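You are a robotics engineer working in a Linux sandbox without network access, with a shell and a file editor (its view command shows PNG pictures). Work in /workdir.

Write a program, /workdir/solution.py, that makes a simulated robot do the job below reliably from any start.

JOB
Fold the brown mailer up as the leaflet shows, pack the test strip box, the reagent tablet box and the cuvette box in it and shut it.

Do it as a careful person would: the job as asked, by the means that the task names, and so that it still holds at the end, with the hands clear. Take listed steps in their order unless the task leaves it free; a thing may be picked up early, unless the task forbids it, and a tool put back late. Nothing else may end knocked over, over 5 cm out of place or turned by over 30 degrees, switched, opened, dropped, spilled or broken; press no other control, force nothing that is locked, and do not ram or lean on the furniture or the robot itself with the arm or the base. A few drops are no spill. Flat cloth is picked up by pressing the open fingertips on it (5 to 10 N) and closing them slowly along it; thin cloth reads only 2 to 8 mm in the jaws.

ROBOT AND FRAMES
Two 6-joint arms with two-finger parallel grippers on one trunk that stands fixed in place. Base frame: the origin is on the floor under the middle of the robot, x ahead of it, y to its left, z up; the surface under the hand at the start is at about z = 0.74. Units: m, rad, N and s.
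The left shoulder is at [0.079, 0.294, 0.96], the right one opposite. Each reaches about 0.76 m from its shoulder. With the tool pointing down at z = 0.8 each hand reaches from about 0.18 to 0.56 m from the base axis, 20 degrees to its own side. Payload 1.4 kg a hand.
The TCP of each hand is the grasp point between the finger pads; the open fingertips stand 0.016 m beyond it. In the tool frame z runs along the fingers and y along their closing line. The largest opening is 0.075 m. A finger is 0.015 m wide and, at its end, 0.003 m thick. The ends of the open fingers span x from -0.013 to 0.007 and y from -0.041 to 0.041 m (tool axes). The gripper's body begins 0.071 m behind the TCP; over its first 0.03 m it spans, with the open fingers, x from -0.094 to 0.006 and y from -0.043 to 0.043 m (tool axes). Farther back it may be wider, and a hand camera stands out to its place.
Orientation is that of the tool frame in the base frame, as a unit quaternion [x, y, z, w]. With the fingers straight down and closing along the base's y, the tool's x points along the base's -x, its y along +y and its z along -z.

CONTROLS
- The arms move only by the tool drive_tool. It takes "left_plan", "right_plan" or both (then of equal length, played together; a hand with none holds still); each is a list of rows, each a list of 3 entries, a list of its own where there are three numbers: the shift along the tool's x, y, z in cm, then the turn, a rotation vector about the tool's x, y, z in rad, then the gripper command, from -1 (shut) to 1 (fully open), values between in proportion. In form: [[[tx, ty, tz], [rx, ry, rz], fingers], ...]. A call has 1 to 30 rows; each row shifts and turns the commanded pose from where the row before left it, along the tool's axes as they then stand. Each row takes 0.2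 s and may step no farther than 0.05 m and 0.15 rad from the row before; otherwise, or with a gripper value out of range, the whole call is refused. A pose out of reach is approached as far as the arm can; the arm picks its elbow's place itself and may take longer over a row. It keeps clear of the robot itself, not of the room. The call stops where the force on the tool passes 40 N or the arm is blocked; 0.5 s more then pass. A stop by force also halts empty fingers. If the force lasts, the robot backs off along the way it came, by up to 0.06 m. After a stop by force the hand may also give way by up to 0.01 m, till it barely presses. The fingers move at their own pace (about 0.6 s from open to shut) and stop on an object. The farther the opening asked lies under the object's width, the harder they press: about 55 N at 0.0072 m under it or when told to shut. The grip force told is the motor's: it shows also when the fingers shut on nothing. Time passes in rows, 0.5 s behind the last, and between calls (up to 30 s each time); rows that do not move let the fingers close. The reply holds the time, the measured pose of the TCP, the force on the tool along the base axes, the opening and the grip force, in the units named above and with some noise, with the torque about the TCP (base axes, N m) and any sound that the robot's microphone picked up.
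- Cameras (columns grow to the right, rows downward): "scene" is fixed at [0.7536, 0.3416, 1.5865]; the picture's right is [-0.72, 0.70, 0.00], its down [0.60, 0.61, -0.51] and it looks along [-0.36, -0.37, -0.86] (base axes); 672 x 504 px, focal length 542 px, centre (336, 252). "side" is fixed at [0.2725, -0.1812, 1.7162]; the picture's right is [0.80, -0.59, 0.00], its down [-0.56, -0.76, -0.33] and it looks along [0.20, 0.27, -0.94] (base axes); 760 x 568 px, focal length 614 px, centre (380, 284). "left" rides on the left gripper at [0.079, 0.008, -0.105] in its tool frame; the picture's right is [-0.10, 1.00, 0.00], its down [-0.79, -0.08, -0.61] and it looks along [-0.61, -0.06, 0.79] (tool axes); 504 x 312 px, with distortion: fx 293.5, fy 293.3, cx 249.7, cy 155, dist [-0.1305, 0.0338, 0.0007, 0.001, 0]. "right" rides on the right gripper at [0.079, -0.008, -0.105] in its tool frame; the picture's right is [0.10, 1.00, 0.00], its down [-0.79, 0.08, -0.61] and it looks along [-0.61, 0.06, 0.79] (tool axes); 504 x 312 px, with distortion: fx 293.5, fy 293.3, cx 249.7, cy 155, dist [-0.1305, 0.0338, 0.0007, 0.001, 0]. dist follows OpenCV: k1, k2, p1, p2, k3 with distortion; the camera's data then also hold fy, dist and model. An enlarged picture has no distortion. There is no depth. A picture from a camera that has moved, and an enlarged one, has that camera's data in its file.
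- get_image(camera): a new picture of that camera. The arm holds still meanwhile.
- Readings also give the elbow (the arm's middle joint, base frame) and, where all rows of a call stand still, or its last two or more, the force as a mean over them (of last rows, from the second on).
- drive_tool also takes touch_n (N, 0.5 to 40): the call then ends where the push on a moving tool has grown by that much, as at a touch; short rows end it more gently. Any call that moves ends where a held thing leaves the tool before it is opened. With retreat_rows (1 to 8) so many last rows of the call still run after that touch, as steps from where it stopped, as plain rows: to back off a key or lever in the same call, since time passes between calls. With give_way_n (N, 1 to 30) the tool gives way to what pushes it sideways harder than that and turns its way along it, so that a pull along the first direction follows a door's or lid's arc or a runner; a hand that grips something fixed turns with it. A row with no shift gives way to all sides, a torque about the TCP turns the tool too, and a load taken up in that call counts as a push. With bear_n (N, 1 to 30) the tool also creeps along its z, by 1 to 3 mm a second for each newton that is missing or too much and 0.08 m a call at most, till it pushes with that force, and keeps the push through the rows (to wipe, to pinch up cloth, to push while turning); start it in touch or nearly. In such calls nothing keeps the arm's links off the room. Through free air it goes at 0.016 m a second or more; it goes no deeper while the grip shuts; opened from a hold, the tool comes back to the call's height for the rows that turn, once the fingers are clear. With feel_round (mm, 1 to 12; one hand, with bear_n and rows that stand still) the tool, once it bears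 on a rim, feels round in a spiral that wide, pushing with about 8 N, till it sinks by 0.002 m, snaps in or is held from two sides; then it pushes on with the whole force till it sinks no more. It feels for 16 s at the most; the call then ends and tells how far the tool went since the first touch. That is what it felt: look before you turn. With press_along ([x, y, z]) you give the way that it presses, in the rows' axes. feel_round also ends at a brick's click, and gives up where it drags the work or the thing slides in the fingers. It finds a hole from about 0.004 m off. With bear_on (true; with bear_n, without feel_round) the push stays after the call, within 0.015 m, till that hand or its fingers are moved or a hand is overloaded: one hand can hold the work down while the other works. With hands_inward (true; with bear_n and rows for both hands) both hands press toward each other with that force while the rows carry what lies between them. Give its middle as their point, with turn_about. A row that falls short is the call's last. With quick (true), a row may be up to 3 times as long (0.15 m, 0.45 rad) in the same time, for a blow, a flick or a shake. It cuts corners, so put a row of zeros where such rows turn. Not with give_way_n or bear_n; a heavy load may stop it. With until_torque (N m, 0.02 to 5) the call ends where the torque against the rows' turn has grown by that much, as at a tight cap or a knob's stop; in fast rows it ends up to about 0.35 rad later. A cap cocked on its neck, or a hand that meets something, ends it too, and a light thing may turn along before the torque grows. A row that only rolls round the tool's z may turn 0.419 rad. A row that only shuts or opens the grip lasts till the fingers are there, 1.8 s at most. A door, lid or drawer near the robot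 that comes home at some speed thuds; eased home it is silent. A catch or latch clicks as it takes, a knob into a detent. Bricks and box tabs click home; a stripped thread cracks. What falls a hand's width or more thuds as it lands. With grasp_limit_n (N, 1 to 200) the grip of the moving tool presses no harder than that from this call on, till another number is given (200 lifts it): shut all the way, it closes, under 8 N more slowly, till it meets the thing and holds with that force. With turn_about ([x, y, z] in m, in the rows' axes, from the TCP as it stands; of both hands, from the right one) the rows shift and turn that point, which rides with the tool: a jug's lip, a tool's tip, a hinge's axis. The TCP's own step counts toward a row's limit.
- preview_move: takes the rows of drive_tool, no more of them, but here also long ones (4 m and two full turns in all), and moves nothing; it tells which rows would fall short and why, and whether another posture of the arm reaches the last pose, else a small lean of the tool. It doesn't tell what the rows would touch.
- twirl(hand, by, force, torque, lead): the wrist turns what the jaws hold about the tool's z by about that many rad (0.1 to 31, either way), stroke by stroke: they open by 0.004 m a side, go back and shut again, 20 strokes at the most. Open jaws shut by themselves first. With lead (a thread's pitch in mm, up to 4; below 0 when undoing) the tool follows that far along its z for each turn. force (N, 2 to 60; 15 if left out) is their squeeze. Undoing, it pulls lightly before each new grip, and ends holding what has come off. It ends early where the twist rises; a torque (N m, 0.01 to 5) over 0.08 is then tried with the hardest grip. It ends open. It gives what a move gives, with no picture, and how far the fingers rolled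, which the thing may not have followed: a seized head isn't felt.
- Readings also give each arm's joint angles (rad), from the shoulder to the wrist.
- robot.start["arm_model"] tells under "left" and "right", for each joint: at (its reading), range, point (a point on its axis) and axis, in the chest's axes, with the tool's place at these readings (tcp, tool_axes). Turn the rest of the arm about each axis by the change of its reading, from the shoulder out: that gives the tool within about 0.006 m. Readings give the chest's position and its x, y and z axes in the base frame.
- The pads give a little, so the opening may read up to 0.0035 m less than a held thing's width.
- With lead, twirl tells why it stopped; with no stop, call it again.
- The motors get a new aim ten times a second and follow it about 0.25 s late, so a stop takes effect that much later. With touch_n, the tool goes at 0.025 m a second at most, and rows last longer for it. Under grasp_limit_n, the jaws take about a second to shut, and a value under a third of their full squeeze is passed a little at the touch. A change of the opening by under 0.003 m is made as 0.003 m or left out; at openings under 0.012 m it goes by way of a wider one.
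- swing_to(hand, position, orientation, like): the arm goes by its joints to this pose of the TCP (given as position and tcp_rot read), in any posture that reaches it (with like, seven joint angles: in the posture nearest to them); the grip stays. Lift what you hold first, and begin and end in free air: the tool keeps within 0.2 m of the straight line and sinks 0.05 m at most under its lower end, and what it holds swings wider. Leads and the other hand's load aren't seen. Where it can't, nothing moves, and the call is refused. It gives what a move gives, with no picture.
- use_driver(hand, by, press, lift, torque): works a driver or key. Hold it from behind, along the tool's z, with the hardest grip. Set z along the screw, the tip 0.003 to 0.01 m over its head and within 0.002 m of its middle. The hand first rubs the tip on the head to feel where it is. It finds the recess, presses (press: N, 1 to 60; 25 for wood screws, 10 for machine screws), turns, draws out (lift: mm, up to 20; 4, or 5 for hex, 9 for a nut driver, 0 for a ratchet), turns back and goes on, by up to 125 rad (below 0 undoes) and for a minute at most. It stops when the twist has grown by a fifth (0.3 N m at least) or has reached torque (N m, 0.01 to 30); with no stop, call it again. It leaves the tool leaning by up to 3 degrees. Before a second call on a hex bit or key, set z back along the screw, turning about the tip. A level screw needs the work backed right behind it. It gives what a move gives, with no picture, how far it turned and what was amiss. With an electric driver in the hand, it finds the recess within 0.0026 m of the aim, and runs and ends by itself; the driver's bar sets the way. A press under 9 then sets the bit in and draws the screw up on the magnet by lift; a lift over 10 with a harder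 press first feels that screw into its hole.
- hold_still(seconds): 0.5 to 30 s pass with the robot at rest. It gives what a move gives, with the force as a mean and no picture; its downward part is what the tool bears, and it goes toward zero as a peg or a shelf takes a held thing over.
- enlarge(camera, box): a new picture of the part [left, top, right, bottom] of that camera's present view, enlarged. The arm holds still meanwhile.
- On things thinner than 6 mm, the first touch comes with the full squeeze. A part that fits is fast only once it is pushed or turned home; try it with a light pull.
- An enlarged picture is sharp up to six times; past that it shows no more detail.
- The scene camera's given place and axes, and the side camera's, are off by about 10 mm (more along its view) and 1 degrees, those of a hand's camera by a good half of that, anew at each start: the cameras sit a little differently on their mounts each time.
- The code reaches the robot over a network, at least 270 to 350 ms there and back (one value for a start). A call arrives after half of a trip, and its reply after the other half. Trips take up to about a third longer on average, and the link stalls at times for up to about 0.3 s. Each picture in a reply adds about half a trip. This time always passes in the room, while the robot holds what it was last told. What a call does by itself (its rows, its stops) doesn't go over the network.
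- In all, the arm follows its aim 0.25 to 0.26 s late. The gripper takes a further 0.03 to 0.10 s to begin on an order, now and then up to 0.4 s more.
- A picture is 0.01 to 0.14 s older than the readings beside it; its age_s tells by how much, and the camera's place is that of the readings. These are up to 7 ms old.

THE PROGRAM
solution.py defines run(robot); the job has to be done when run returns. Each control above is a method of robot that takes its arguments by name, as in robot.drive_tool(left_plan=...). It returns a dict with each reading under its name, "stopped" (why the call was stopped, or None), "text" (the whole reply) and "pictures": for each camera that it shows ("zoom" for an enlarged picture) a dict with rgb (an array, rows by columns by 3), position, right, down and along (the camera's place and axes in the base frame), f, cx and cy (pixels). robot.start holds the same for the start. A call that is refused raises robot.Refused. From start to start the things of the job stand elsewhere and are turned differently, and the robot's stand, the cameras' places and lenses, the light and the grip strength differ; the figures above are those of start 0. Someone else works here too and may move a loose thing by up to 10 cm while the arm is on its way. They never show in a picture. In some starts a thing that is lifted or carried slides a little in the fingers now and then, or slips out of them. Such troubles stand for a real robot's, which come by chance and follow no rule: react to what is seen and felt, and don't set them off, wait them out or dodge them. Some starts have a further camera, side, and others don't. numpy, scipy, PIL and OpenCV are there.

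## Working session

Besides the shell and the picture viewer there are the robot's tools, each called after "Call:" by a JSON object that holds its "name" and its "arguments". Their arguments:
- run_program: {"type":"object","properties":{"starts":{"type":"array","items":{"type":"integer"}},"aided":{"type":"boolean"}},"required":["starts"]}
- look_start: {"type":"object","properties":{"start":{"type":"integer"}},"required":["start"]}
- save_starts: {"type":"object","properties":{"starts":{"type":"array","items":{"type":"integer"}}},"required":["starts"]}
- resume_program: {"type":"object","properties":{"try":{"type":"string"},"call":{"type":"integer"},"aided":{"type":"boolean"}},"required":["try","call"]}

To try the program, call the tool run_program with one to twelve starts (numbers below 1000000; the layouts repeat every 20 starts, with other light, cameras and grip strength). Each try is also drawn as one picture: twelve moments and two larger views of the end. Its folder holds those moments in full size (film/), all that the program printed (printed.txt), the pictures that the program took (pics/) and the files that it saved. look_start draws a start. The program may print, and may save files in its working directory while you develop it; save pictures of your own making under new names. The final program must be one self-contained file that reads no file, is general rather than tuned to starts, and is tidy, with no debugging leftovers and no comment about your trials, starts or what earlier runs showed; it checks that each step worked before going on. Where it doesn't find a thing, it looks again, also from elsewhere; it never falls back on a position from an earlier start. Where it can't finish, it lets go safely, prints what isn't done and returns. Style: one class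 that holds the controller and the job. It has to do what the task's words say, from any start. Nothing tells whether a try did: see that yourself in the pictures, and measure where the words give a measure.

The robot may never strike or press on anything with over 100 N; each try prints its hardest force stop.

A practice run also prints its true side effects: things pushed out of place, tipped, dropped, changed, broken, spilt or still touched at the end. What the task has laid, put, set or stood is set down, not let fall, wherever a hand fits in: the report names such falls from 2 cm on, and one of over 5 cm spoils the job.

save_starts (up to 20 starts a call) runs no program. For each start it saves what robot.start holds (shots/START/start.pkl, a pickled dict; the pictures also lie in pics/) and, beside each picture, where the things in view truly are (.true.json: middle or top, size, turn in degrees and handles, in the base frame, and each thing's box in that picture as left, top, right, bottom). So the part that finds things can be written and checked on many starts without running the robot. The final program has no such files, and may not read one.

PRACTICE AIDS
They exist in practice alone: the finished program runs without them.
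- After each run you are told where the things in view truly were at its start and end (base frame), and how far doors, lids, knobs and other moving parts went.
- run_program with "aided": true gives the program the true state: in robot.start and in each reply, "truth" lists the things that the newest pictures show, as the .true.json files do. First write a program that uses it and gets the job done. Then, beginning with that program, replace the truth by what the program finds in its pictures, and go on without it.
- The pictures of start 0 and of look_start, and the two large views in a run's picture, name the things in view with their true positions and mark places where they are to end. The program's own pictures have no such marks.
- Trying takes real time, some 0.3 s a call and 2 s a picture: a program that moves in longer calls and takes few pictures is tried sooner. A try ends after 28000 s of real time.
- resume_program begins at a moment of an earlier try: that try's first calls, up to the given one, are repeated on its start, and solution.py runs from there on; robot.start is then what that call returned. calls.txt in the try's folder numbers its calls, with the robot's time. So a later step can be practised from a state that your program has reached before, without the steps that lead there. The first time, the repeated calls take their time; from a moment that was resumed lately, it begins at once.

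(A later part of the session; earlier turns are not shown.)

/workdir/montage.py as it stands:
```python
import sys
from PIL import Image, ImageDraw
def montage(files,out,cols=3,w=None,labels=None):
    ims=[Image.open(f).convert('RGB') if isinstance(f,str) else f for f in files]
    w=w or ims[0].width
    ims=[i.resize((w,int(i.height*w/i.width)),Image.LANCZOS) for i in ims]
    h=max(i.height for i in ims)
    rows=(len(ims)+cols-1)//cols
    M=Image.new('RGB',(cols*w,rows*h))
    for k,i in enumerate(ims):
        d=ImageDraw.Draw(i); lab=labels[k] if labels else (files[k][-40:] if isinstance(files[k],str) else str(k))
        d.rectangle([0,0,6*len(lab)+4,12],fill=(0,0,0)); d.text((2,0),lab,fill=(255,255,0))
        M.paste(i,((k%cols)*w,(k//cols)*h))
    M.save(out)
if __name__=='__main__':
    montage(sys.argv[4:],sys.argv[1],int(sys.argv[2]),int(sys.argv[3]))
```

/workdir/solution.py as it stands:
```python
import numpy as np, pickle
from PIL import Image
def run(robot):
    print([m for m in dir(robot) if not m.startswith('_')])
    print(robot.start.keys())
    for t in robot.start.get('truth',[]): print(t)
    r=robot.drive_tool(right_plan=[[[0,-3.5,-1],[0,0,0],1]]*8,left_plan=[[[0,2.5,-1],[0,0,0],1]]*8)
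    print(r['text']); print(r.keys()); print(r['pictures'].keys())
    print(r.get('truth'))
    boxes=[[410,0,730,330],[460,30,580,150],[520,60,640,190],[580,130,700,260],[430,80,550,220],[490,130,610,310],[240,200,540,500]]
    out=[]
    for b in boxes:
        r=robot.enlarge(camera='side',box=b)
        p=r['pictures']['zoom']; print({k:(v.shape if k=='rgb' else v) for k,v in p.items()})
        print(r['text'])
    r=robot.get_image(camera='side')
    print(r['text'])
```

Call:
{"name": "run_program", "arguments": {"starts": [0], "aided": true}}

```text
start 0: the program ran to its end; ended at 7 s after 9 calls; force stops 0; side effects: none; picture: runs/002_start0/film.png
truly, at the start (base frame, m): brown mailer middle [0.381, 0.035, 0.741], turned -109.0 degrees; test strip box middle [0.588, 0.28, 0.748], turned 170.0 degrees; brown mailer inside top [0.385, 0.033, 0.743], turned -109.0 degrees; reagent tablet box middle [0.62, 0.202, 0.749], turned 89.0 degrees; cuvette box middle [0.45, -0.307, 0.748], turned -36.0 degrees; brown mailer right outer wall middle [0.34, -0.088, 0.741], turned to -0.0 degrees (shut 90.0, open 0.0); brown mailer right wall top middle [0.329, -0.12, 0.741], turned to 0.0 degrees (shut 90.0, open 0.0); brown mailer left front ear middle [0.34, 0.174, 0.741], turned to -0.0 degrees (shut 90.0, open 0.0); brown mailer right inner wall middle [0.318, -0.151, 0.741], turned to 0.0 degrees (shut 90.0, open 0.0); brown mailer right front ear middle [0.264, -0.051, 0.741], turned to -0.0 degrees (shut 90.0, open 0.0); brown mailer left wall top middle [0.432, 0.189, 0.741], turned to 0.0 degrees (shut 90.0, open 0.0); brown mailer left outer wall middle [0.422, 0.157, 0.741], turned to -0.0 degrees (shut 90.0, open 0.0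); brown mailer right back ear middle [0.422, -0.104, 0.741], turned to 0.0 degrees (shut 90.0, open 0.0); brown mailer left inner wall middle [0.443, 0.221, 0.741], turned to 0.0 degrees (shut 90.0, open 0.0); brown mailer front wall middle [0.301, 0.061, 0.741], turned to 0.0 degrees (shut 90.0, open 0.0); brown mailer back wall middle [0.461, 0.008, 0.741], turned to -0.0 degrees (shut 90.0, open 0.0)
truly, at the end (base frame, m): brown mailer middle [0.381, 0.035, 0.741], turned -109.0 degrees; test strip box middle [0.588, 0.28, 0.748], turned 170.0 degrees; brown mailer inside top [0.385, 0.033, 0.743], turned -109.0 degrees; reagent tablet box middle [0.62, 0.202, 0.749], turned 89.0 degrees; cuvette box middle [0.45, -0.307, 0.748], turned -36.0 degrees; brown mailer left inner wall middle [0.443, 0.221, 0.741], turned to 0.0 degrees (shut 90.0, open 0.0); brown mailer left front ear middle [0.34, 0.174, 0.741], turned to -0.0 degrees (shut 90.0, open 0.0); brown mailer left wall top middle [0.432, 0.189, 0.741], turned to 0.0 degrees (shut 90.0, open 0.0); brown mailer right inner wall middle [0.318, -0.151, 0.741], turned to 0.0 degrees (shut 90.0, open 0.0); brown mailer left outer wall middle [0.422, 0.157, 0.741], turned to -0.0 degrees (shut 90.0, open 0.0); brown mailer right wall top middle [0.329, -0.12, 0.741], turned to 0.0 degrees (shut 90.0, open 0.0); brown mailer right outer wall middle [0.34, -0.088, 0.741], turned to -0.0 degrees (shut 90.0, open 0.0); brown mailer right back ear middle [0.422, -0.104, 0.741], turned to 0.0 degrees (shut 90.0, open 0.0); brown mailer left back ear middle [0.497, 0.121, 0.741], turned to 0.0 degrees (shut 90.0, open 0.0); brown mailer right lid wing middle [0.505, -0.122, 0.741], turned to 0.0 degrees (shut 90.0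, open 0.0); brown mailer right front ear middle [0.264, -0.051, 0.741], turned to -0.0 degrees (shut 90.0, open 0.0)
truly, parts that move: brown mailer right outer wall turns from 90 (shut) to 0 (open) degrees: -0 at the start, -0 to -0 on the way, -0 at the end; brown mailer right wall top turns from 90 (shut) to 0 (open) degrees: 0 at the start, 0 to 0 on the way, 0 at the end; brown mailer left front ear turns from 90 (shut) to 0 (open) degrees: -0 at the start, -0 to -0 on the way, -0 at the end; brown mailer right inner wall turns from 90 (shut) to 0 (open) degrees: 0 at the start, 0 to 0 on the way, 0 at the end; brown mailer right front ear turns from 90 (shut) to 0 (open) degrees: -0 at the start, -0 to -0 on the way, -0 at the end; brown mailer left wall top turns from 90 (shut) to 0 (open) degrees: 0 at the start, 0 to 0 on the way, 0 at the end; brown mailer left outer wall turns from 90 (shut) to 0 (open) degrees: -0 at the start, -0 to -0 on the way, -0 at the end; brown mailer right back ear turns from 90 (shut) to 0 (open) degrees: 0 at the start, 0 to 0 on the way, 0 at the end
], 'moves': 'turns', 'axis': [-0.95, 0.32, 0.0], 'pivot': [0.51, -0.1, 0.741], 'now': 0.0, 'shut_open': [90.0, 0.0]}, {'name': 'brown mailer right front ear', 'centre': [0.264, -0.051, 0.741], 'handles': [[0.262, -0.07, 0.741]], 'moves': 'turns', 'axis': [-0.95, 0.32, 0.0], 'pivot': [0.27, -0.028, 0.741], 'now': -0.0, 'shut_open': [90.0, 0.0]}]
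{'position': array([ 0.2725, -0.1812,  1.7162]), 'right': array([ 0.8041, -0.5945,  0.    ]), 'down': array([-0.5606, -0.7582, -0.333 ]), 'along': array([ 0.198 ,  0.2678, -0.9429]), 'f': 1057.0, 'cx': 105.9, 'cy': 488.8, 'age_s': 0.034, 'rgb': (568, 760, 3)}
1.72 times; it has an f, cx and cy of its own
{'position': array([ 0.2725, -0.1812,  1.7162]), 'right': array([ 0.8041, -0.5945,  0.    ]), 'down': array([-0.5606, -0.7582, -0.333 ]), 'along': array([ 0.198 ,  0.2678, -0.9429]), 'f': 2906.9, 'cx': -282.7, 'cy': 1202.3, 'age_s': 0.019, 'rgb': (568, 760, 3)}
4.73 times; it has an f, cx and cy of its own
{'position': array([ 0.2725, -0.1812,  1.7162]), 'right': array([ 0.8041, -0.5945,  0.    ]), 'down': array([-0.5606, -0.7582, -0.333 ]), 'along': array([ 0.198 ,  0.2678, -0.9429]), 'f': 2683.3, 'cx': -493.8, 'cy': 978.7, 'age_s': 0.024, 'rgb': (568, 760, 3)}
4.37 times; it has an f, cx and cy of its own
{'position': array([ 0.2725, -0.1812,  1.7162]), 'right': array([ 0.8041, -0.5945,  0.    ]), 'down': array([-0.5606, -0.7582, -0.333 ]), 'along': array([ 0.198 ,  0.2678, -0.9429]), 'f': 2683.3, 'cx': -756.0, 'cy': 672.9, 'age_s': 0.016, 'rgb': (568, 760, 3)}
4.37 times; it has an f, cx and cy of its own
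{'position': array([ 0.2725, -0.1812,  1.7162]), 'right': array([ 0.8041, -0.5945,  0.    ]), 'down': array([-0.5606, -0.7582, -0.333 ]), 'along': array([ 0.198 ,  0.2678, -0.9429]), 'f': 2491.6, 'cx': -66.3, 'cy': 827.7, 'age_s': 0.045, 'rgb': (568, 760, 3)}
4.06 times; it has an f, cx and cy of its own
{'position': array([ 0.2725, -0.1812,  1.7162]), 'right': array([ 0.8041, -0.5945,  0.    ]), 'down': array([-0.5606, -0.7582, -0.333 ]), 'along': array([ 0.198 ,  0.2678, -0.9429]), 'f': 1937.9, 'cx': -156.4, 'cy': 486.0, 'age_s': 0.037, 'rgb': (568, 760, 3)}
3.16 times; it has an f, cx and cy of its own
{'position': array([ 0.2725, -0.1812,  1.7162]), 'right': array([ 0.8041, -0.5945,  0.    ]), 'down': array([-0.5606, -0.7582, -0.333 ]), 'along': array([ 0.198 ,  0.2678, -0.9429]), 'f': 1162.8, 'cx': 361.1, 'cy': 159.0, 'age_s': 0.045, 'rgb': (568, 760, 3)}
1.89 times; it has an f, cx and cy of its own
taken
```

```bash
cd /workdir; ls -R runs/002_start0; cut -c1-1500 runs/002_start0/printed.txt | head -60; cat runs/002_start0/calls.txt | cut -c1-300
```

```text
runs/002_start0:
calls.txt
film
film.png
pics
printed.txt
solution.py

runs/002_start0/film:
00_0s.png
01_0s.png
02_0s.png
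03_5s.png
04_5s.png
05_5s.png
06_5s.png
07_5s.png
08_5s.png
09_7s.png
10_7s.png
11_7s.png

runs/002_start0/pics:
000_left.json
000_left.png
000_right.json
000_right.png
000_scene.json
000_scene.png
000_side.json
000_side.png
002_zoom.json
002_zoom.png
003_zoom.json
003_zoom.png
004_zoom.json
004_zoom.png
005_zoom.json
005_zoom.png
006_zoom.json
006_zoom.png
008_zoom.json
008_zoom.png
009_zoom.json
009_zoom.png
010_side.json
010_side.png
['Refused', 'start']
dict_keys(['stopped', 'text', 'time', 'left_position', 'left_tcp_rot', 'left_wrist_force', 'left_wrist_torque', 'left_finger_gap', 'left_grasp_force', 'left_joint angles', 'left_elbow', 'right_position', 'right_tcp_rot', 'right_wrist_force', 'right_wrist_torque', 'right_finger_gap', 'right_grasp_force', 'right_joint angles', 'right_elbow', 'chest position', 'chest axes', 'truth', 'pictures', 'arm_model'])
{'name': 'brown mailer', 'centre': [0.381, 0.035, 0.741], 'size': [0.196, 0.108, 0.003], 'yaw': -109.0, 'tilt': 0, 'foot_top_z': [0.74, 0.743]}
{'name': 'test strip box', 'centre': [0.588, 0.28, 0.748], 'size': [0.042, 0.07, 0.017], 'yaw': 170.0, 'tilt': 0, 'foot_top_z': [0.74, 0.757]}
{'name': 'brown mailer inside', 'top': [0.385, 0.033, 0.743], 'size': [0.152, 0.081], 'yaw': -109.0}
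{'name': 'reagent tablet box', 'centre': [0.62, 0.202, 0.749], 'size': [0.04, 0.066, 0.018], 'yaw': 89.0, 'tilt': 0, 'foot_top_z': [0.74, 0.758]}
{'name': 'cuvette box', 'centre': [0.45, -0.307, 0.748], 'size': [0.044, 0.056, 0.017], 'yaw': -36.0, 'tilt': 0, 'foot_top_z': [0.74, 0.757]}
{'name': 'brown mailer right outer wall', 'centre': [0.34, -0.088, 0.741], 'moves': 'turns', 'axis': [-0.95, 0.32, 0.0], 'pivot': [0.35, -0.059, 0.741], 'now': -0.0, 'shut_open': [90.0, 0.0]}
{'name': 'brown mailer right wall top', 'centre': [0.329, -0.12, 0.741], 'moves': 'turns', 'axis': [-0.95, 0.32, 0.0], 'pivot': [0.33, -0.116, 0.741], 'now': 0.0, 'shut_open': [90.0, 0.0]}
{'name': 'brown mailer left front ear', 'centre': [0.34, 0.174, 0.741], 'handles': [[0.349, 0.19, 0.741]], 'moves': 'turns', 'axis': [0.95, -0.32, 0.0], 'pivot': [0.33, 0.152, 0.741], 'now': -0.0, 'shut_open': [90.0, 0.0]}
{'name': 'brown mailer right inner wall', 'centre': [0.318, -0.151, 0.741], 'handles': [[0.311, -0.172, 0.741]], 'moves': 'turns', 'axis': [-0.95, 0.32, 0.0], 'pivot': [0.328, -0.123, 0.741], 'now': 0.0, 'shut_open': [90.0, 0.0]}
{'name': 'brown mailer right front ear', 'centre': [0.264, -0.051, 0.741], 'handles': [[0.262, -0.07, 0.741]], 'moves': 'turns', 'axis': [-0.95, 0.32, 0.0], 'pivot': [0.27, -0.028, 0.741], 'now': -0.0, 'shut_open': [90.0, 0.0]}
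{'name': 'brown mailer left wall top', 'centre': [0.432, 0.189, 0.741], 'moves': 'turns', 'axis': [0.95, -0.32, 0.0], 'pivot': [0.431, 0.186, 0.741], 'now': 0.0, 'shut_open': [90.0, 0.0]}
{'name': 'brown mailer left outer wall', 'centre': [0.422, 0.157, 0.741], 'moves': 'turns', 'axis': [0.95, -0.32, 0.0], 'pivot': [0.412, 0.128, 0.741], 'now': -0.0, 'shut_open': [90.0, 0.0]}
{'name': 'brown mailer right back ear', 'centre': [0.422, -0.104, 0.741], 'handles': [[0.412, -0.12, 0.741]], 'moves': 'turns', 'axis': [-0.95, 0.32, 0.0], 'pivot': [0.431, -0.082, 0.741], 'now': 0.0, 'shut_open': [90.0, 0.0]}
{'name': 'brown mailer left inner wall', 'centre': [0.443, 0.221, 0.741], 'handles': [[0.45, 0.242, 0.741]], 'moves': 'turns', 'axis': [0.95, -0.32, 0.0], 'pivot': [0.434, 0.192, 0.741], 'now': 0.0, 'shut_open': [90.0, 0.0]}
{'name': 'brown mailer front wall', 'centre': [0.301, 0.061, 0.741], 'moves': 'turns', 'axis': [0.32, 0.95, 0.0], 'pivot': [0.33, 0.052, 0.741], 'now': 0.0, 'shut_open': [90.0, 0.0]}
{'name': 'brown mailer back wall', 'centre': [0.461, 0.008, 0.741], 'moves': 'turns', 'axis': [-0.32, -0.95, 0.0], 'pivot': [0.432, 0.018, 0.741], 'now': -0.0, 'shut_open': [90.0, 0.0]}
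time: 2.4
left_position: [0.3484, 0.3961, 1.0269]
left_tcp_rot: [0.0, 1.0, 0.008, 0.017]
left_wrist_force: [-4.5, -1.4, -3.2]
left_wrist_torque: [0.12, -0.21, 0.05]
left_finger_gap: 0.075
left_grasp_force: 0.1
left_joint angles: [-0.279, 0.271, 0.0, 1.323, 1.51, 1.576, -0.279]
left_elbow: [0.1471, 0.325, 1.214]
left hand out of reach, approached as far as the arm can: row 8 (row 8: joint 4 at its end (1 is at the shoulder); short by 0.01 m and 0.0 rad)
right_position: [0.3185, -0.3759, 1.0296]
right_tcp_rot: [0.0, 1.0, -0.001, 0.001]
right_wrist_force: [-5.3, 1.2, -2.2]
right_wrist_torque: [-0.03, 0.01, -0.03]
right_finger_gap: 0.075
right_grasp_force: 0.0
right_joint angles: [-0.246, 0.169, 0.0, 1.443, 1.527, 1.571, -0.244]
right_elbow: [0.1219, -0.316, 1.22]
left joints allow a turn about the tool's z of: [1.745, -2.443]
right joints allow a turn about the tool's z of: [2.443, -1.92]
chest position: [0.0, 0.0001, 0.9599]
chest axes: [[1.0, 0.0, 0.0], [0.0, 1.0, 0.0], [0.0, 0.0, 1.0]]
dict_keys(['stopped', 'text', 'time', 'left_position', 'left_tcp_rot', 'left_wrist_force', 'left_wrist_torque', 'left_finger_gap', 'left_grasp_force', 'left_joint angles', 'left_elbow', 'left hand out of reach, approached as far as the arm can', 'right_position', 'right_tcp_rot', 'right_wrist_force', 'right_wrist_torque', 'right_finger_gap', 'right_grasp_force', 'right_joint angles', 'right_elbow', "left joints allow a turn about the tool's z of", "right joints allow a turn about the tool's z of", 'chest position', 'chest axes', 'truth', 'pictures'])
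dict_keys([])
[{'name': 'brown mailer', 'centre': [0.381, 0.035, 0.741], 'size': [0.196, 0.108, 0.003], 'yaw': -109.0, 'tilt': 0, 'foot_top_z': [0.74, 0.743]}, {'name': 'test strip box', 'centre': [0.588, 0.28, 0.748], 'size': [0.042, 0.07, 0.017], 'yaw': 170.0, 'tilt': 0, 'foot_top_z': [0.74, 0.757]}, {'name': 'brown mailer inside', 'top': [0.385, 0.033, 0.743], 'size': [0.152, 0.081], 'yaw': -109.0}, {'name': 'reagent tablet box', 'centre': [0.62, 0.202, 0.749], 'size': [0.04, 0.066, 0.018], 'yaw': 89.0, 'tilt': 0, 'foot_top_z': [0.74, 0.758]}, {'name': 'cuvette box', 'centre': [0.45, -0.307, 0.748], 'size': [0.044, 0.056, 0.017], 'yaw': -36.0, 'tilt': 0, 'foot_top_z': [0.74, 0.757]}, {'name': 'brown mailer left inner wall', 'centre': [0.443, 0.221, 0.741], 'handles': [[0.45, 0.242, 0.741]], 'moves': 'turns', 'axis': [0.95, -0.32, 0.0], 'pivot': [0.434, 0.192, 0.741], 'now': 0.0, 'shut_open': [90.0, 0.0]}, {'name': 'brown mailer left front ear', 'centre': [0.34, 0.174, 0.741], 'handles': [[0.349, 0.19, 0.741]], 'moves': 'turns', 'axis': [0.95, -0.32, 0.0], 'pivot': [0.33, 0.152, 0.741], 'now': -0.0, 'shut_open': [90.0, 0.0]}, {'name': 'brown mailer left wall top', 'centre': [0.432, 0.189, 0.741], 'moves': 'turns', 'axis': [0.95, -0.32, 0.0], 'pivot': [0.431, 0.186, 0.741], 'now': 0.0, 'shut_open': [90.0, 0.0]}, {'name': 'brown mailer right inner wall', 'centre': [0.318, -0.151, 0.741], 'handles': [[0.311, -0.172, 0.741]], 'moves': 'turns', 'axis': [-0.95, 0.32, 0.0], 'pivot': [0.328, -0.
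{'position': array([ 0.2725, -0.1812,  1.7162]), 'right': array([ 0.8041, -0.5945,  0.    ]), 'down': array([-0.5606, -0.7582, -0.333 ]), 'along': array([ 0.198 ,  0.2678, -0.9429]), 'f': 1057.0, 'cx': 105.9, 'cy': 488.8, 'age_s': 0.034, 'rgb': (568, 760, 3)}
1.72 times; it has an f, cx and cy of its own
{'position': array([ 0.2725, -0.1812,  1.7162]), 'right': array([ 0.8041, -0.5945,  0.    ]), 'down': array([-0.5606, -0.7582, -0.333 ]), 'along': array([ 0.198 ,  0.2678, -0.9429]), 'f': 2906.9, 'cx': -282.7, 'cy': 1202.3, 'age_s': 0.019, 'rgb': (568, 760, 3)}
4.73 times; it has an f, cx and cy of its own
{'position': array([ 0.2725, -0.1812,  1.7162]), 'right': array([ 0.8041, -0.5945,  0.    ]), 'down': array([-0.5606, -0.7582, -0.333 ]), 'along': array([ 0.198 ,  0.2678, -0.9429]), 'f': 2683.3, 'cx': -493.8, 'cy': 978.7, 'age_s': 0.024, 'rgb': (568, 760, 3)}
4.37 times; it has an f, cx and cy of its own
{'position': array([ 0.2725, -0.1812,  1.7162]), 'right': array([ 0.8041, -0.5945,  0.    ]), 'down': array([-0.5606, -0.7582, -0.333 ]), 'along': array([ 0.198 ,  0.2678, -0.9429]), 'f': 2683.3, 'cx': -756.0, 'cy': 672.9, 'age_s': 0.016, 'rgb': (568, 760, 3)}
4.37 times; it has an f, cx and cy of its own
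{'position': array([ 0.2725, -0.1812,  1.7162]), 'right': array([ 0.8041, -0.5945,  0.    ]), 'down': array([-0.5606, -0.7582, -0.333 ]), 'along': array([ 0.198 ,  0.2678, -0.9429]), 'f': 2491.6, 'cx': -66.3, 'cy': 827.7, 'age_s': 0.045, 'rgb': (568, 760, 3)}
4.06 times; it has an f, cx and cy of its own
{'position': array([ 0.2725, -0.1812,  1.7162]), 'right': array([ 0.8041, -0.5945,  0.    ]), 'down': array([-0.5606, -0.7582, -0.333 ]), 'along': array([ 0.198 ,  0.2678, -0.9429]), 'f': 1937.9, 'cx': -156.4, 'cy': 486.0, 'age_s': 0.037, 'rgb': (568, 760, 3)}
3.16 times; it has an f, cx and cy of its own
{'position': array([ 0.2725, -0.1812,  1.7162]), 'right': array([ 0.8041, -0.5945,  0.    ]), 'down': array([-0.5606, -0.7582, -0.333 ]), 'along': array([ 0.198 ,  0.2678, -0.9429]), 'f': 1162.8, 'cx': 361.1, 'cy': 159.0, 'age_s': 0.045, 'rgb': (568, 760, 3)}
1.89 times; it has an f, cx and cy of its own
taken
1 2.4 s drive_tool
2 2.7 s enlarge
3 3.3 s enlarge
4 3.9 s enlarge
5 4.5 s enlarge
6 5.0 s enlarge
7 5.6 s enlarge
8 6.1 s enlarge
9 6.7 s get_image
```

View /workdir/runs/002_start0/film.png

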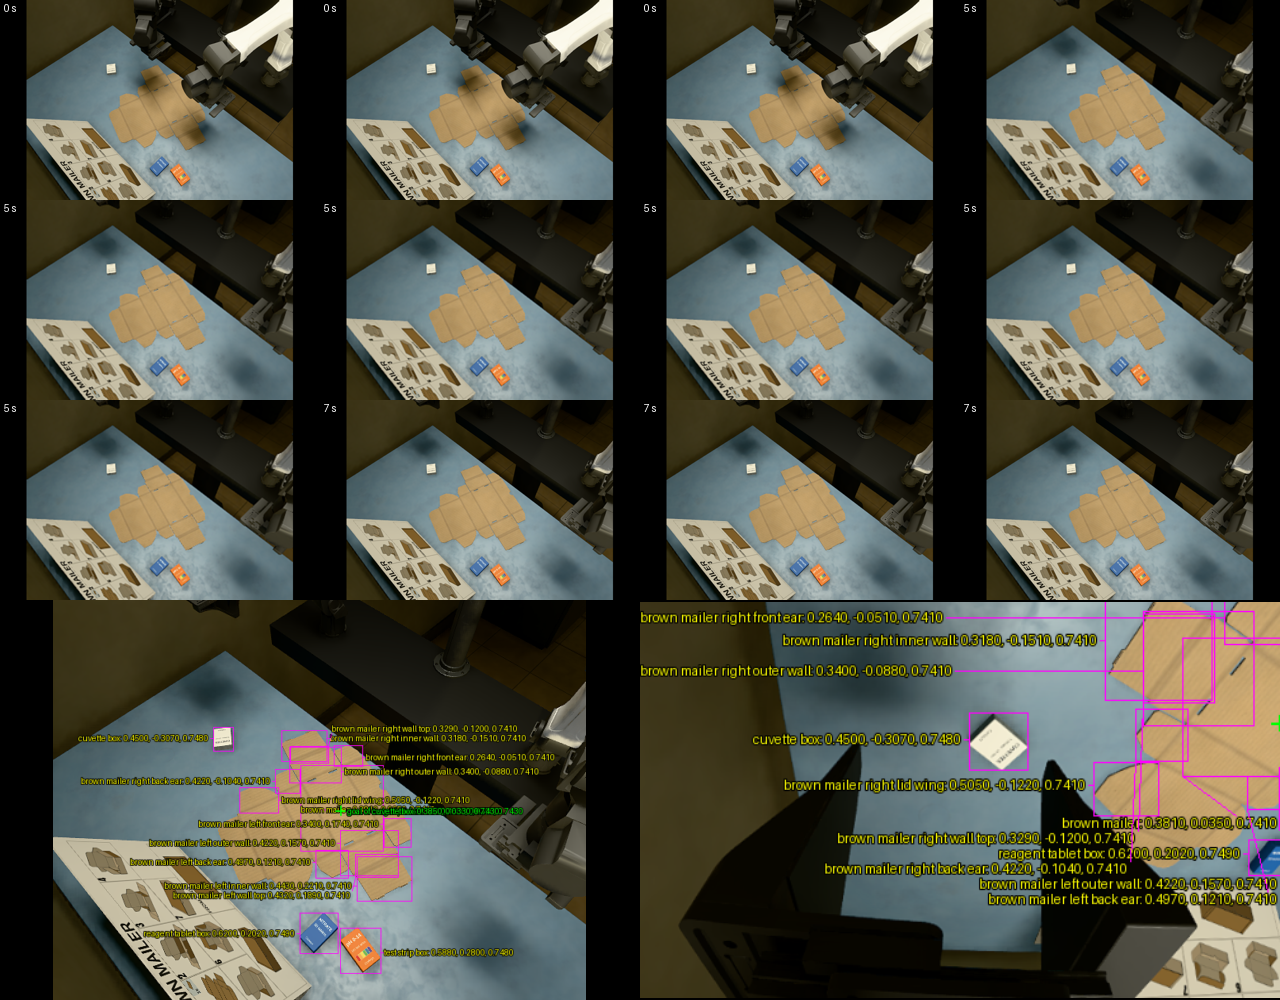

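```bash
cd /workdir; python3 -c "
from PIL import Image
from montage import montage
f=[Image.open(f'runs/002_start0/pics/00{i}_zoom.png').rotate(36,Image.BICUBIC) for i in [3,4,5,6,8,2]]
montage(f,'v/leaf.png',3,660)
"
```

```text
(no output)
```

View /workdir/v/leaf.png

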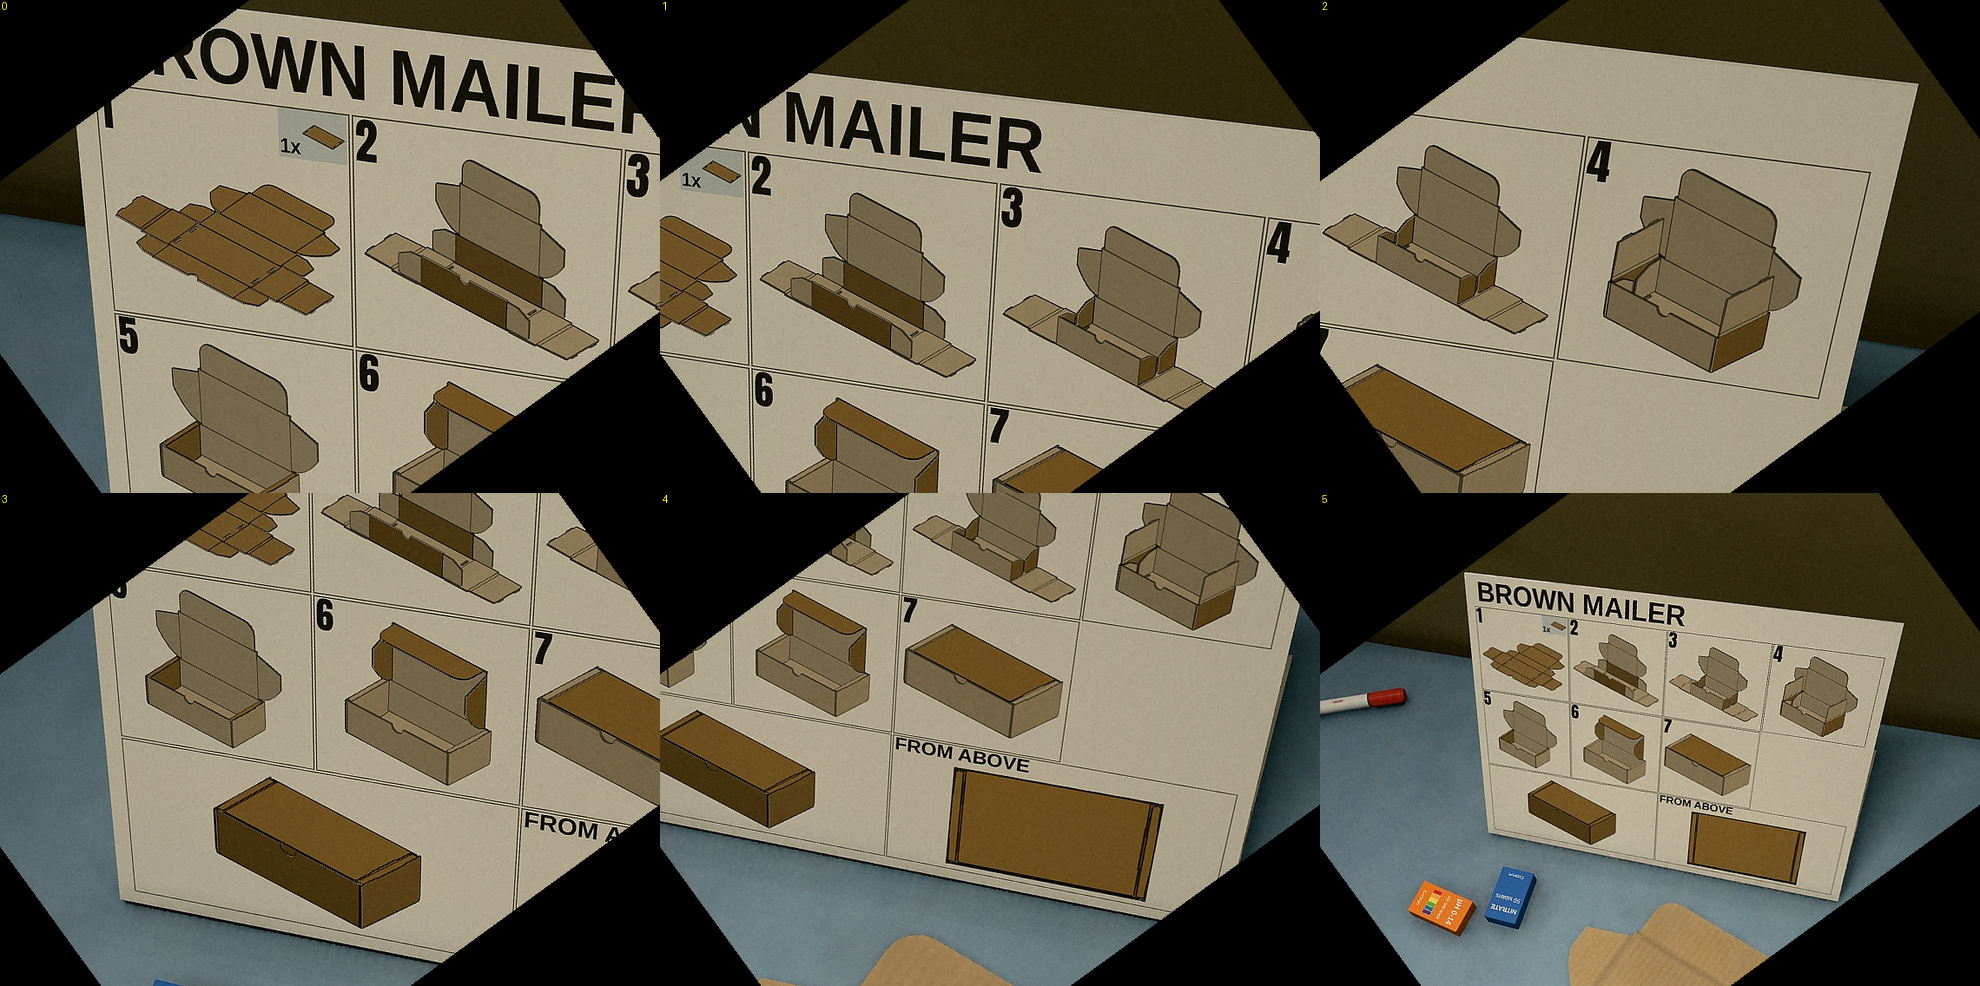

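View /workdir/runs/002_start0/pics/009_zoom.png

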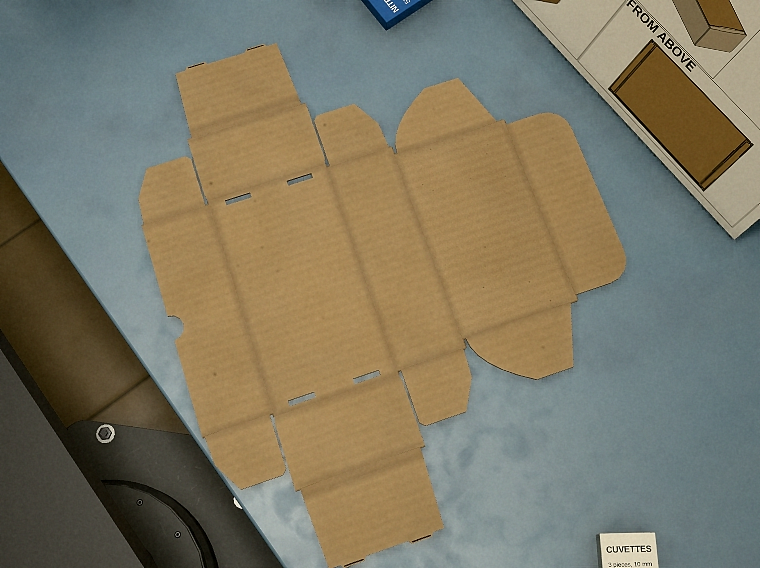

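```bash
cd /workdir
python3 - <<'E'
import json,numpy as np
from collections import defaultdict
acc=defaultdict(list)
for i in range(20):
    T={}
    for c in ['scene','side','left','right']:
        for t in json.load(open(f'shots/{i}/pics/000_{c}.true.json'))['things']: T[t['name']]=t
    m=T['brown mailer']; c=np.array(m['centre'])
    # refine the angle from far parts
    th=np.radians(m['yaw']+90)
    for n in ['brown mailer left inner wall','brown mailer right inner wall']:
        if n in T:
            d=np.array(T[n]['centre'])-c; s=1 if 'left' in n else -1
            th=np.arctan2(s*d[1],s*d[0])-np.pi/2
    R=np.array([[np.cos(th),np.sin(th),0],[-np.sin(th),np.cos(th),0],[0,0,1]])
    for n,t in T.items():
        if 'pivot' in t:
            acc[n].append(np.r_[R@(np.array(t['pivot'])-c),R@(np.array(t['centre'])-c),R@(np.array(t.get('handles',[t['centre']])[0])-c),R@t['axis']/1000])
for n,a in sorted(acc.items()): print(n[13:].ljust(18),len(a),np.round(np.mean(a,0)*1000,1))
E
```

```text
back wall          16 [54.1  0.1  0.  84.5 -0.1  0.  84.5 -0.1  0.  -0.  -1.   0. ]
front wall         20 [-53.9  -0.1   0.  -84.2  -0.    0.  -84.2  -0.    0.    0.    1.    0. ]
left back ear      12 [ 85.2  94.8   0.   83.3 118.8   0.   79.3 136.9   0.    1.   -0.    0. ]
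left front ear     13 [-85.2  94.9   0.  -82.9 118.6   0.  -79.2 136.8   0.    1.   -0.    0. ]
left inner wall    18 [-1.000e-01  1.660e+02  0.000e+00 -2.000e-01  1.960e+02  0.000e+00
 -2.000e-01  2.184e+02  0.000e+00  1.000e+00 -0.000e+00  0.000e+00]
left lid wing      2 [166.5  86.5   0.  167.8 109.    0.  178.9 130.2   0.    1.   -0.    0. ]
left outer wall    19 [ 1.000e-01  9.830e+01  0.000e+00  0.000e+00  1.289e+02  0.000e+00
  0.000e+00  1.289e+02  0.000e+00  1.000e+00 -0.000e+00  0.000e+00]
left wall top      17 [-2.000e-01  1.594e+02  0.000e+00 -1.000e-01  1.627e+02  0.000e+00
 -1.000e-01  1.627e+02  0.000e+00  1.000e+00 -0.000e+00  0.000e+00]
lid                3 [115.    0.    0.  167.4   0.3   0.  167.4   0.3   0.   -0.   -1.    0. ]
right back ear     18 [  85.2  -95.     0.    83.2 -118.7    0.    79.2 -137.     0.    -1.
    0.     0. ]
right front ear    18 [ -85.2  -95.     0.   -83.1 -118.7    0.   -79.2 -136.9    0.    -1.
    0.     0. ]
right inner wall   19 [ 1.000e-01 -1.661e+02  0.000e+00 -0.000e+00 -1.962e+02  0.000e+00
 -1.000e-01 -2.184e+02  0.000e+00 -1.000e+00  0.000e+00  0.000e+00]
right lid wing     5 [ 165.5  -86.9    0.   167.8 -109.5    0.   178.5 -131.     0.    -1.
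   -0.     0. ]
right outer wall   20 [-1.000e-01 -9.840e+01  0.000e+00 -0.000e+00 -1.291e+02  0.000e+00
 -0.000e+00 -1.291e+02  0.000e+00 -1.000e+00  0.000e+00  0.000e+00]
right wall top     20 [ 1.000e-01 -1.594e+02  0.000e+00  2.000e-01 -1.629e+02  0.000e+00
  2.000e-01 -1.629e+02  0.000e+00 -1.000e+00  0.000e+00  0.000e+00]
```

```bash
cd /workdir; cat > rect.py <<'E'
import json,numpy as np,cv2
from PIL import Image
def proj(cam,P):
    d=P-np.array(cam['position']); z=d@np.array(cam['along'])
    return np.stack([cam['f']*(d@np.array(cam['right']))/z+cam['cx'],cam['f']*(d@np.array(cam['down']))/z+cam['cy']],-1)
f='runs/002_start0/pics/009_zoom'
cam=json.load(open(f+'.json')); im=np.array(Image.open(f+'.png').convert('RGB'))
th=np.radians(-18.8); c=np.array([0.381,0.035])
S=3
u=np.arange(-150,310,1/S)/1000; v=np.arange(-260,260,1/S)/1000
V,U=np.meshgrid(-v,u[::-1])
P=np.stack([c[0]+U*np.cos(th)-V*np.sin(th),c[1]+U*np.sin(th)+V*np.cos(th),np.full_like(U,0.743)],-1)
px=proj(cam,P).astype(np.float32)
o=cv2.remap(im,px[...,0],px[...,1],cv2.INTER_CUBIC)
np.save('v/rect.npy',o)
for k in range(-150,310,50):
    y=int((310-k)*S); cv2.line(o,(0,y),(o.shape[1],y),(255,0,0),1); cv2.putText(o,str(k),(0,y-2),0,.5,(255,255,0))
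for k in range(-250,260,50):
    x=int((260-k)*S); cv2.line(o,(x,0),(x,o.shape[0]),(255,0,0),1); cv2.putText(o,str(k),(x,12),0,.5,(255,255,0))
Image.fromarray(o).save('v/rect.png')
E
python3 rect.py
```

```text
(no output)
```

View /workdir/v/rect.png

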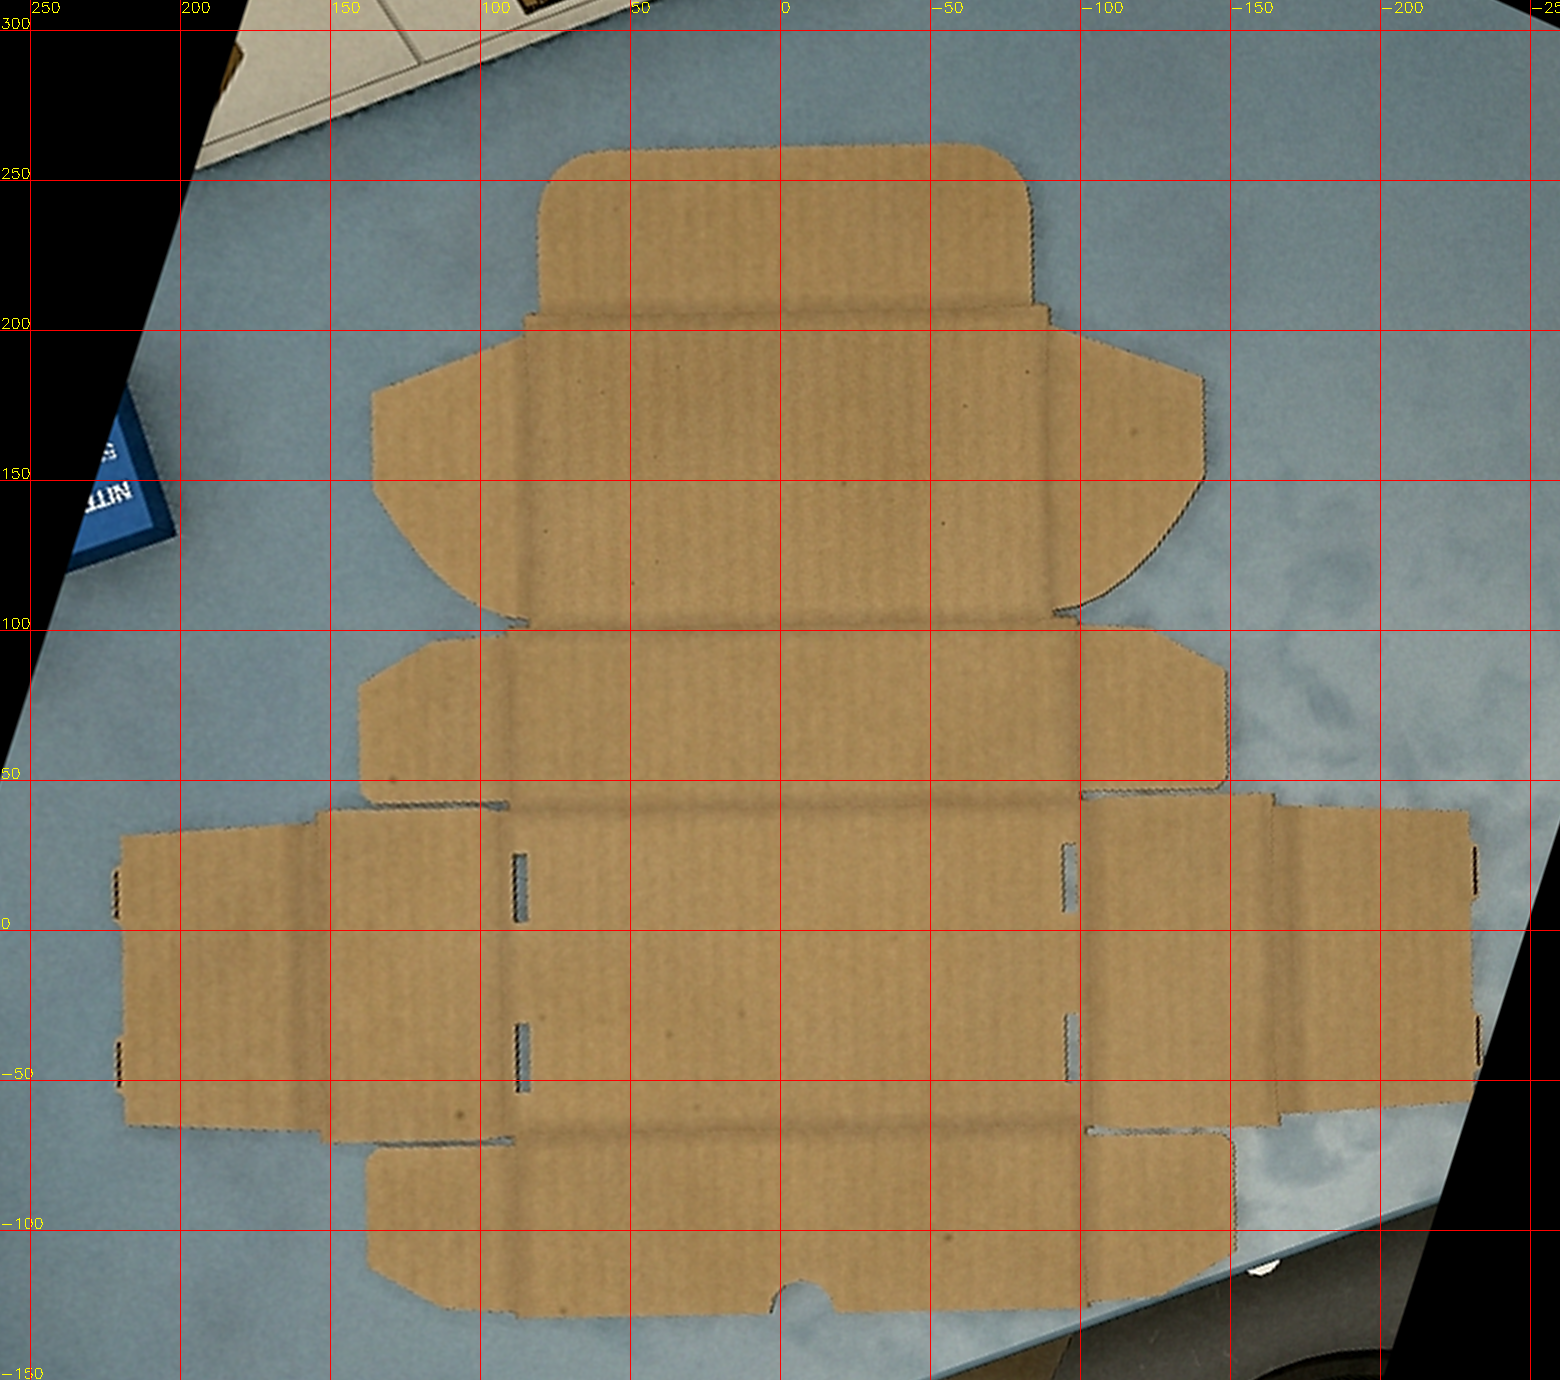

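```bash
cd /workdir
cat > lib0.py <<'E'
import numpy as np, pickle, cv2
from scipy.spatial.transform import Rotation as Rot
np.set_printoptions(precision=4,suppress=True,linewidth=200)
DOWN=np.diag([-1.,1,-1])
def rz(a): return Rot.from_euler('z',a,degrees=True).as_matrix()
def ry(a): return Rot.from_euler('y',a,degrees=True).as_matrix()
def rx(a): return Rot.from_euler('x',a,degrees=True).as_matrix()
H=('left','right')
class C:
    def __init__(s,robot):
        s.robot=robot; s.r=robot.start
        s.cmd={h:s.pose(h) for h in H}; s.grip={h:1. for h in H}
    def pose(s,h): return np.array(s.r[h+'_position']),Rot.from_quat(s.r[h+'_tcp_rot']).as_matrix()
    def go(s,left=None,right=None,step=0.03,ang=0.14,**kw):
        T={h:t for h,t in zip(H,(left,right)) if t is not None}
        n=1
        for h,t in T.items():
            p,R=s.cmd[h]
            n=max(n,int(np.ceil(np.linalg.norm(np.array(t[0])-p)/step)),int(np.ceil(Rot.from_matrix(R.T@t[1]).magnitude()/ang)))
        plans={}
        for h,t in T.items():
            p,R=s.cmd[h]; w=Rot.from_matrix(R.T@t[1]).as_rotvec()/n; d=(np.array(t[0])-p)/n
            if len(t)>2: s.grip[h]=t[2]
            rows=[]
            for k in range(n):
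                rows.append([(R.T@d*100).tolist(),w.tolist(),s.grip[h]]); R=R@Rot.from_rotvec(w).as_matrix()
            plans[h]=rows; s.cmd[h]=(np.array(t[0],float),t[1])
        for k in range(0,n,30):
            s.r=s.robot.drive_tool(**{h+'_plan':plans[h][k:k+30] for h in plans},**kw)
        for h in T:
            p,R=s.pose(h)
            print(h,'t',s.r['time'],'cmd',s.cmd[h][0],'err mm',np.round((p-s.cmd[h][0])*1000,1),'deg',np.round(np.degrees(Rot.from_matrix(R@s.cmd[h][1].T).as_rotvec()),1),'F',s.r[h+'_wrist_force'],'gap',s.r[h+'_finger_gap'],s.r['stopped'] or '',[l for l in s.r['text'].split('\n') if 'reach' in l])
        return s.r
    def px(s,cam,P):
        c=s.robot.start['pictures'][cam]; d=np.array(P)-c['position']; z=d@c['along']
        return np.array([c['f']*(d@c['right'])/z+c['cx'],c['f']*(d@c['down'])/z+c['cy']]),c['f']/z
    def zoom(s,cam,P,size):
        q,k=s.px(cam,P); w=size*k/2; hh,ww=s.robot.start['pictures'][cam]['rgb'].shape[:2]
        return s.robot.enlarge(camera=cam,box=[int(max(0,q[0]-w*4/3)),int(max(0,q[1]-w)),int(min(ww,q[0]+w*4/3)),int(min(hh,q[1]+w))])
E
cat lib0.py > solution.py; cat >> solution.py <<'E'
def run(robot):
    c=C(robot)
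    c.go(left=([.3,.42,.92],DOWN),right=([.3,-.35,.92],DOWN))
    for i in range(3): c.go(left=([.3,.42,.92],DOWN),right=([.3,-.35,.92],DOWN))
    for i in range(6): c.go(left=([.3+.002*(i+1),.42,.92],DOWN),right=([.3,-.35+.002*(i+1),.92],DOWN))
    for i in range(6): c.go(left=([.312,.42,.92-.002*i],DOWN),right=([.3,-.338,.92+.002*i],DOWN))
    # horizontal tool, seen from above
    Rh=rz(45)@ry(-90)@DOWN
    for roll,g in ((0,1),(0,-1),(90,-1),(-90,1)):
        c.go(right=([.45,.05,1.0],Rh@rz(roll),g))
        c.go(right=([.45,.05,1.0],Rh@rz(roll),g))
        r=c.zoom('side',np.array([.45,.05,1.0])-0.08*Rh[:,2],0.28)
        print(c.r['right_position'],c.r['right_tcp_rot'])
        r=c.zoom('scene',np.array([.45,.05,1.0])-0.08*Rh[:,2],0.28)
        robot.get_image(camera='right')
E
```

```text
(no output)
```

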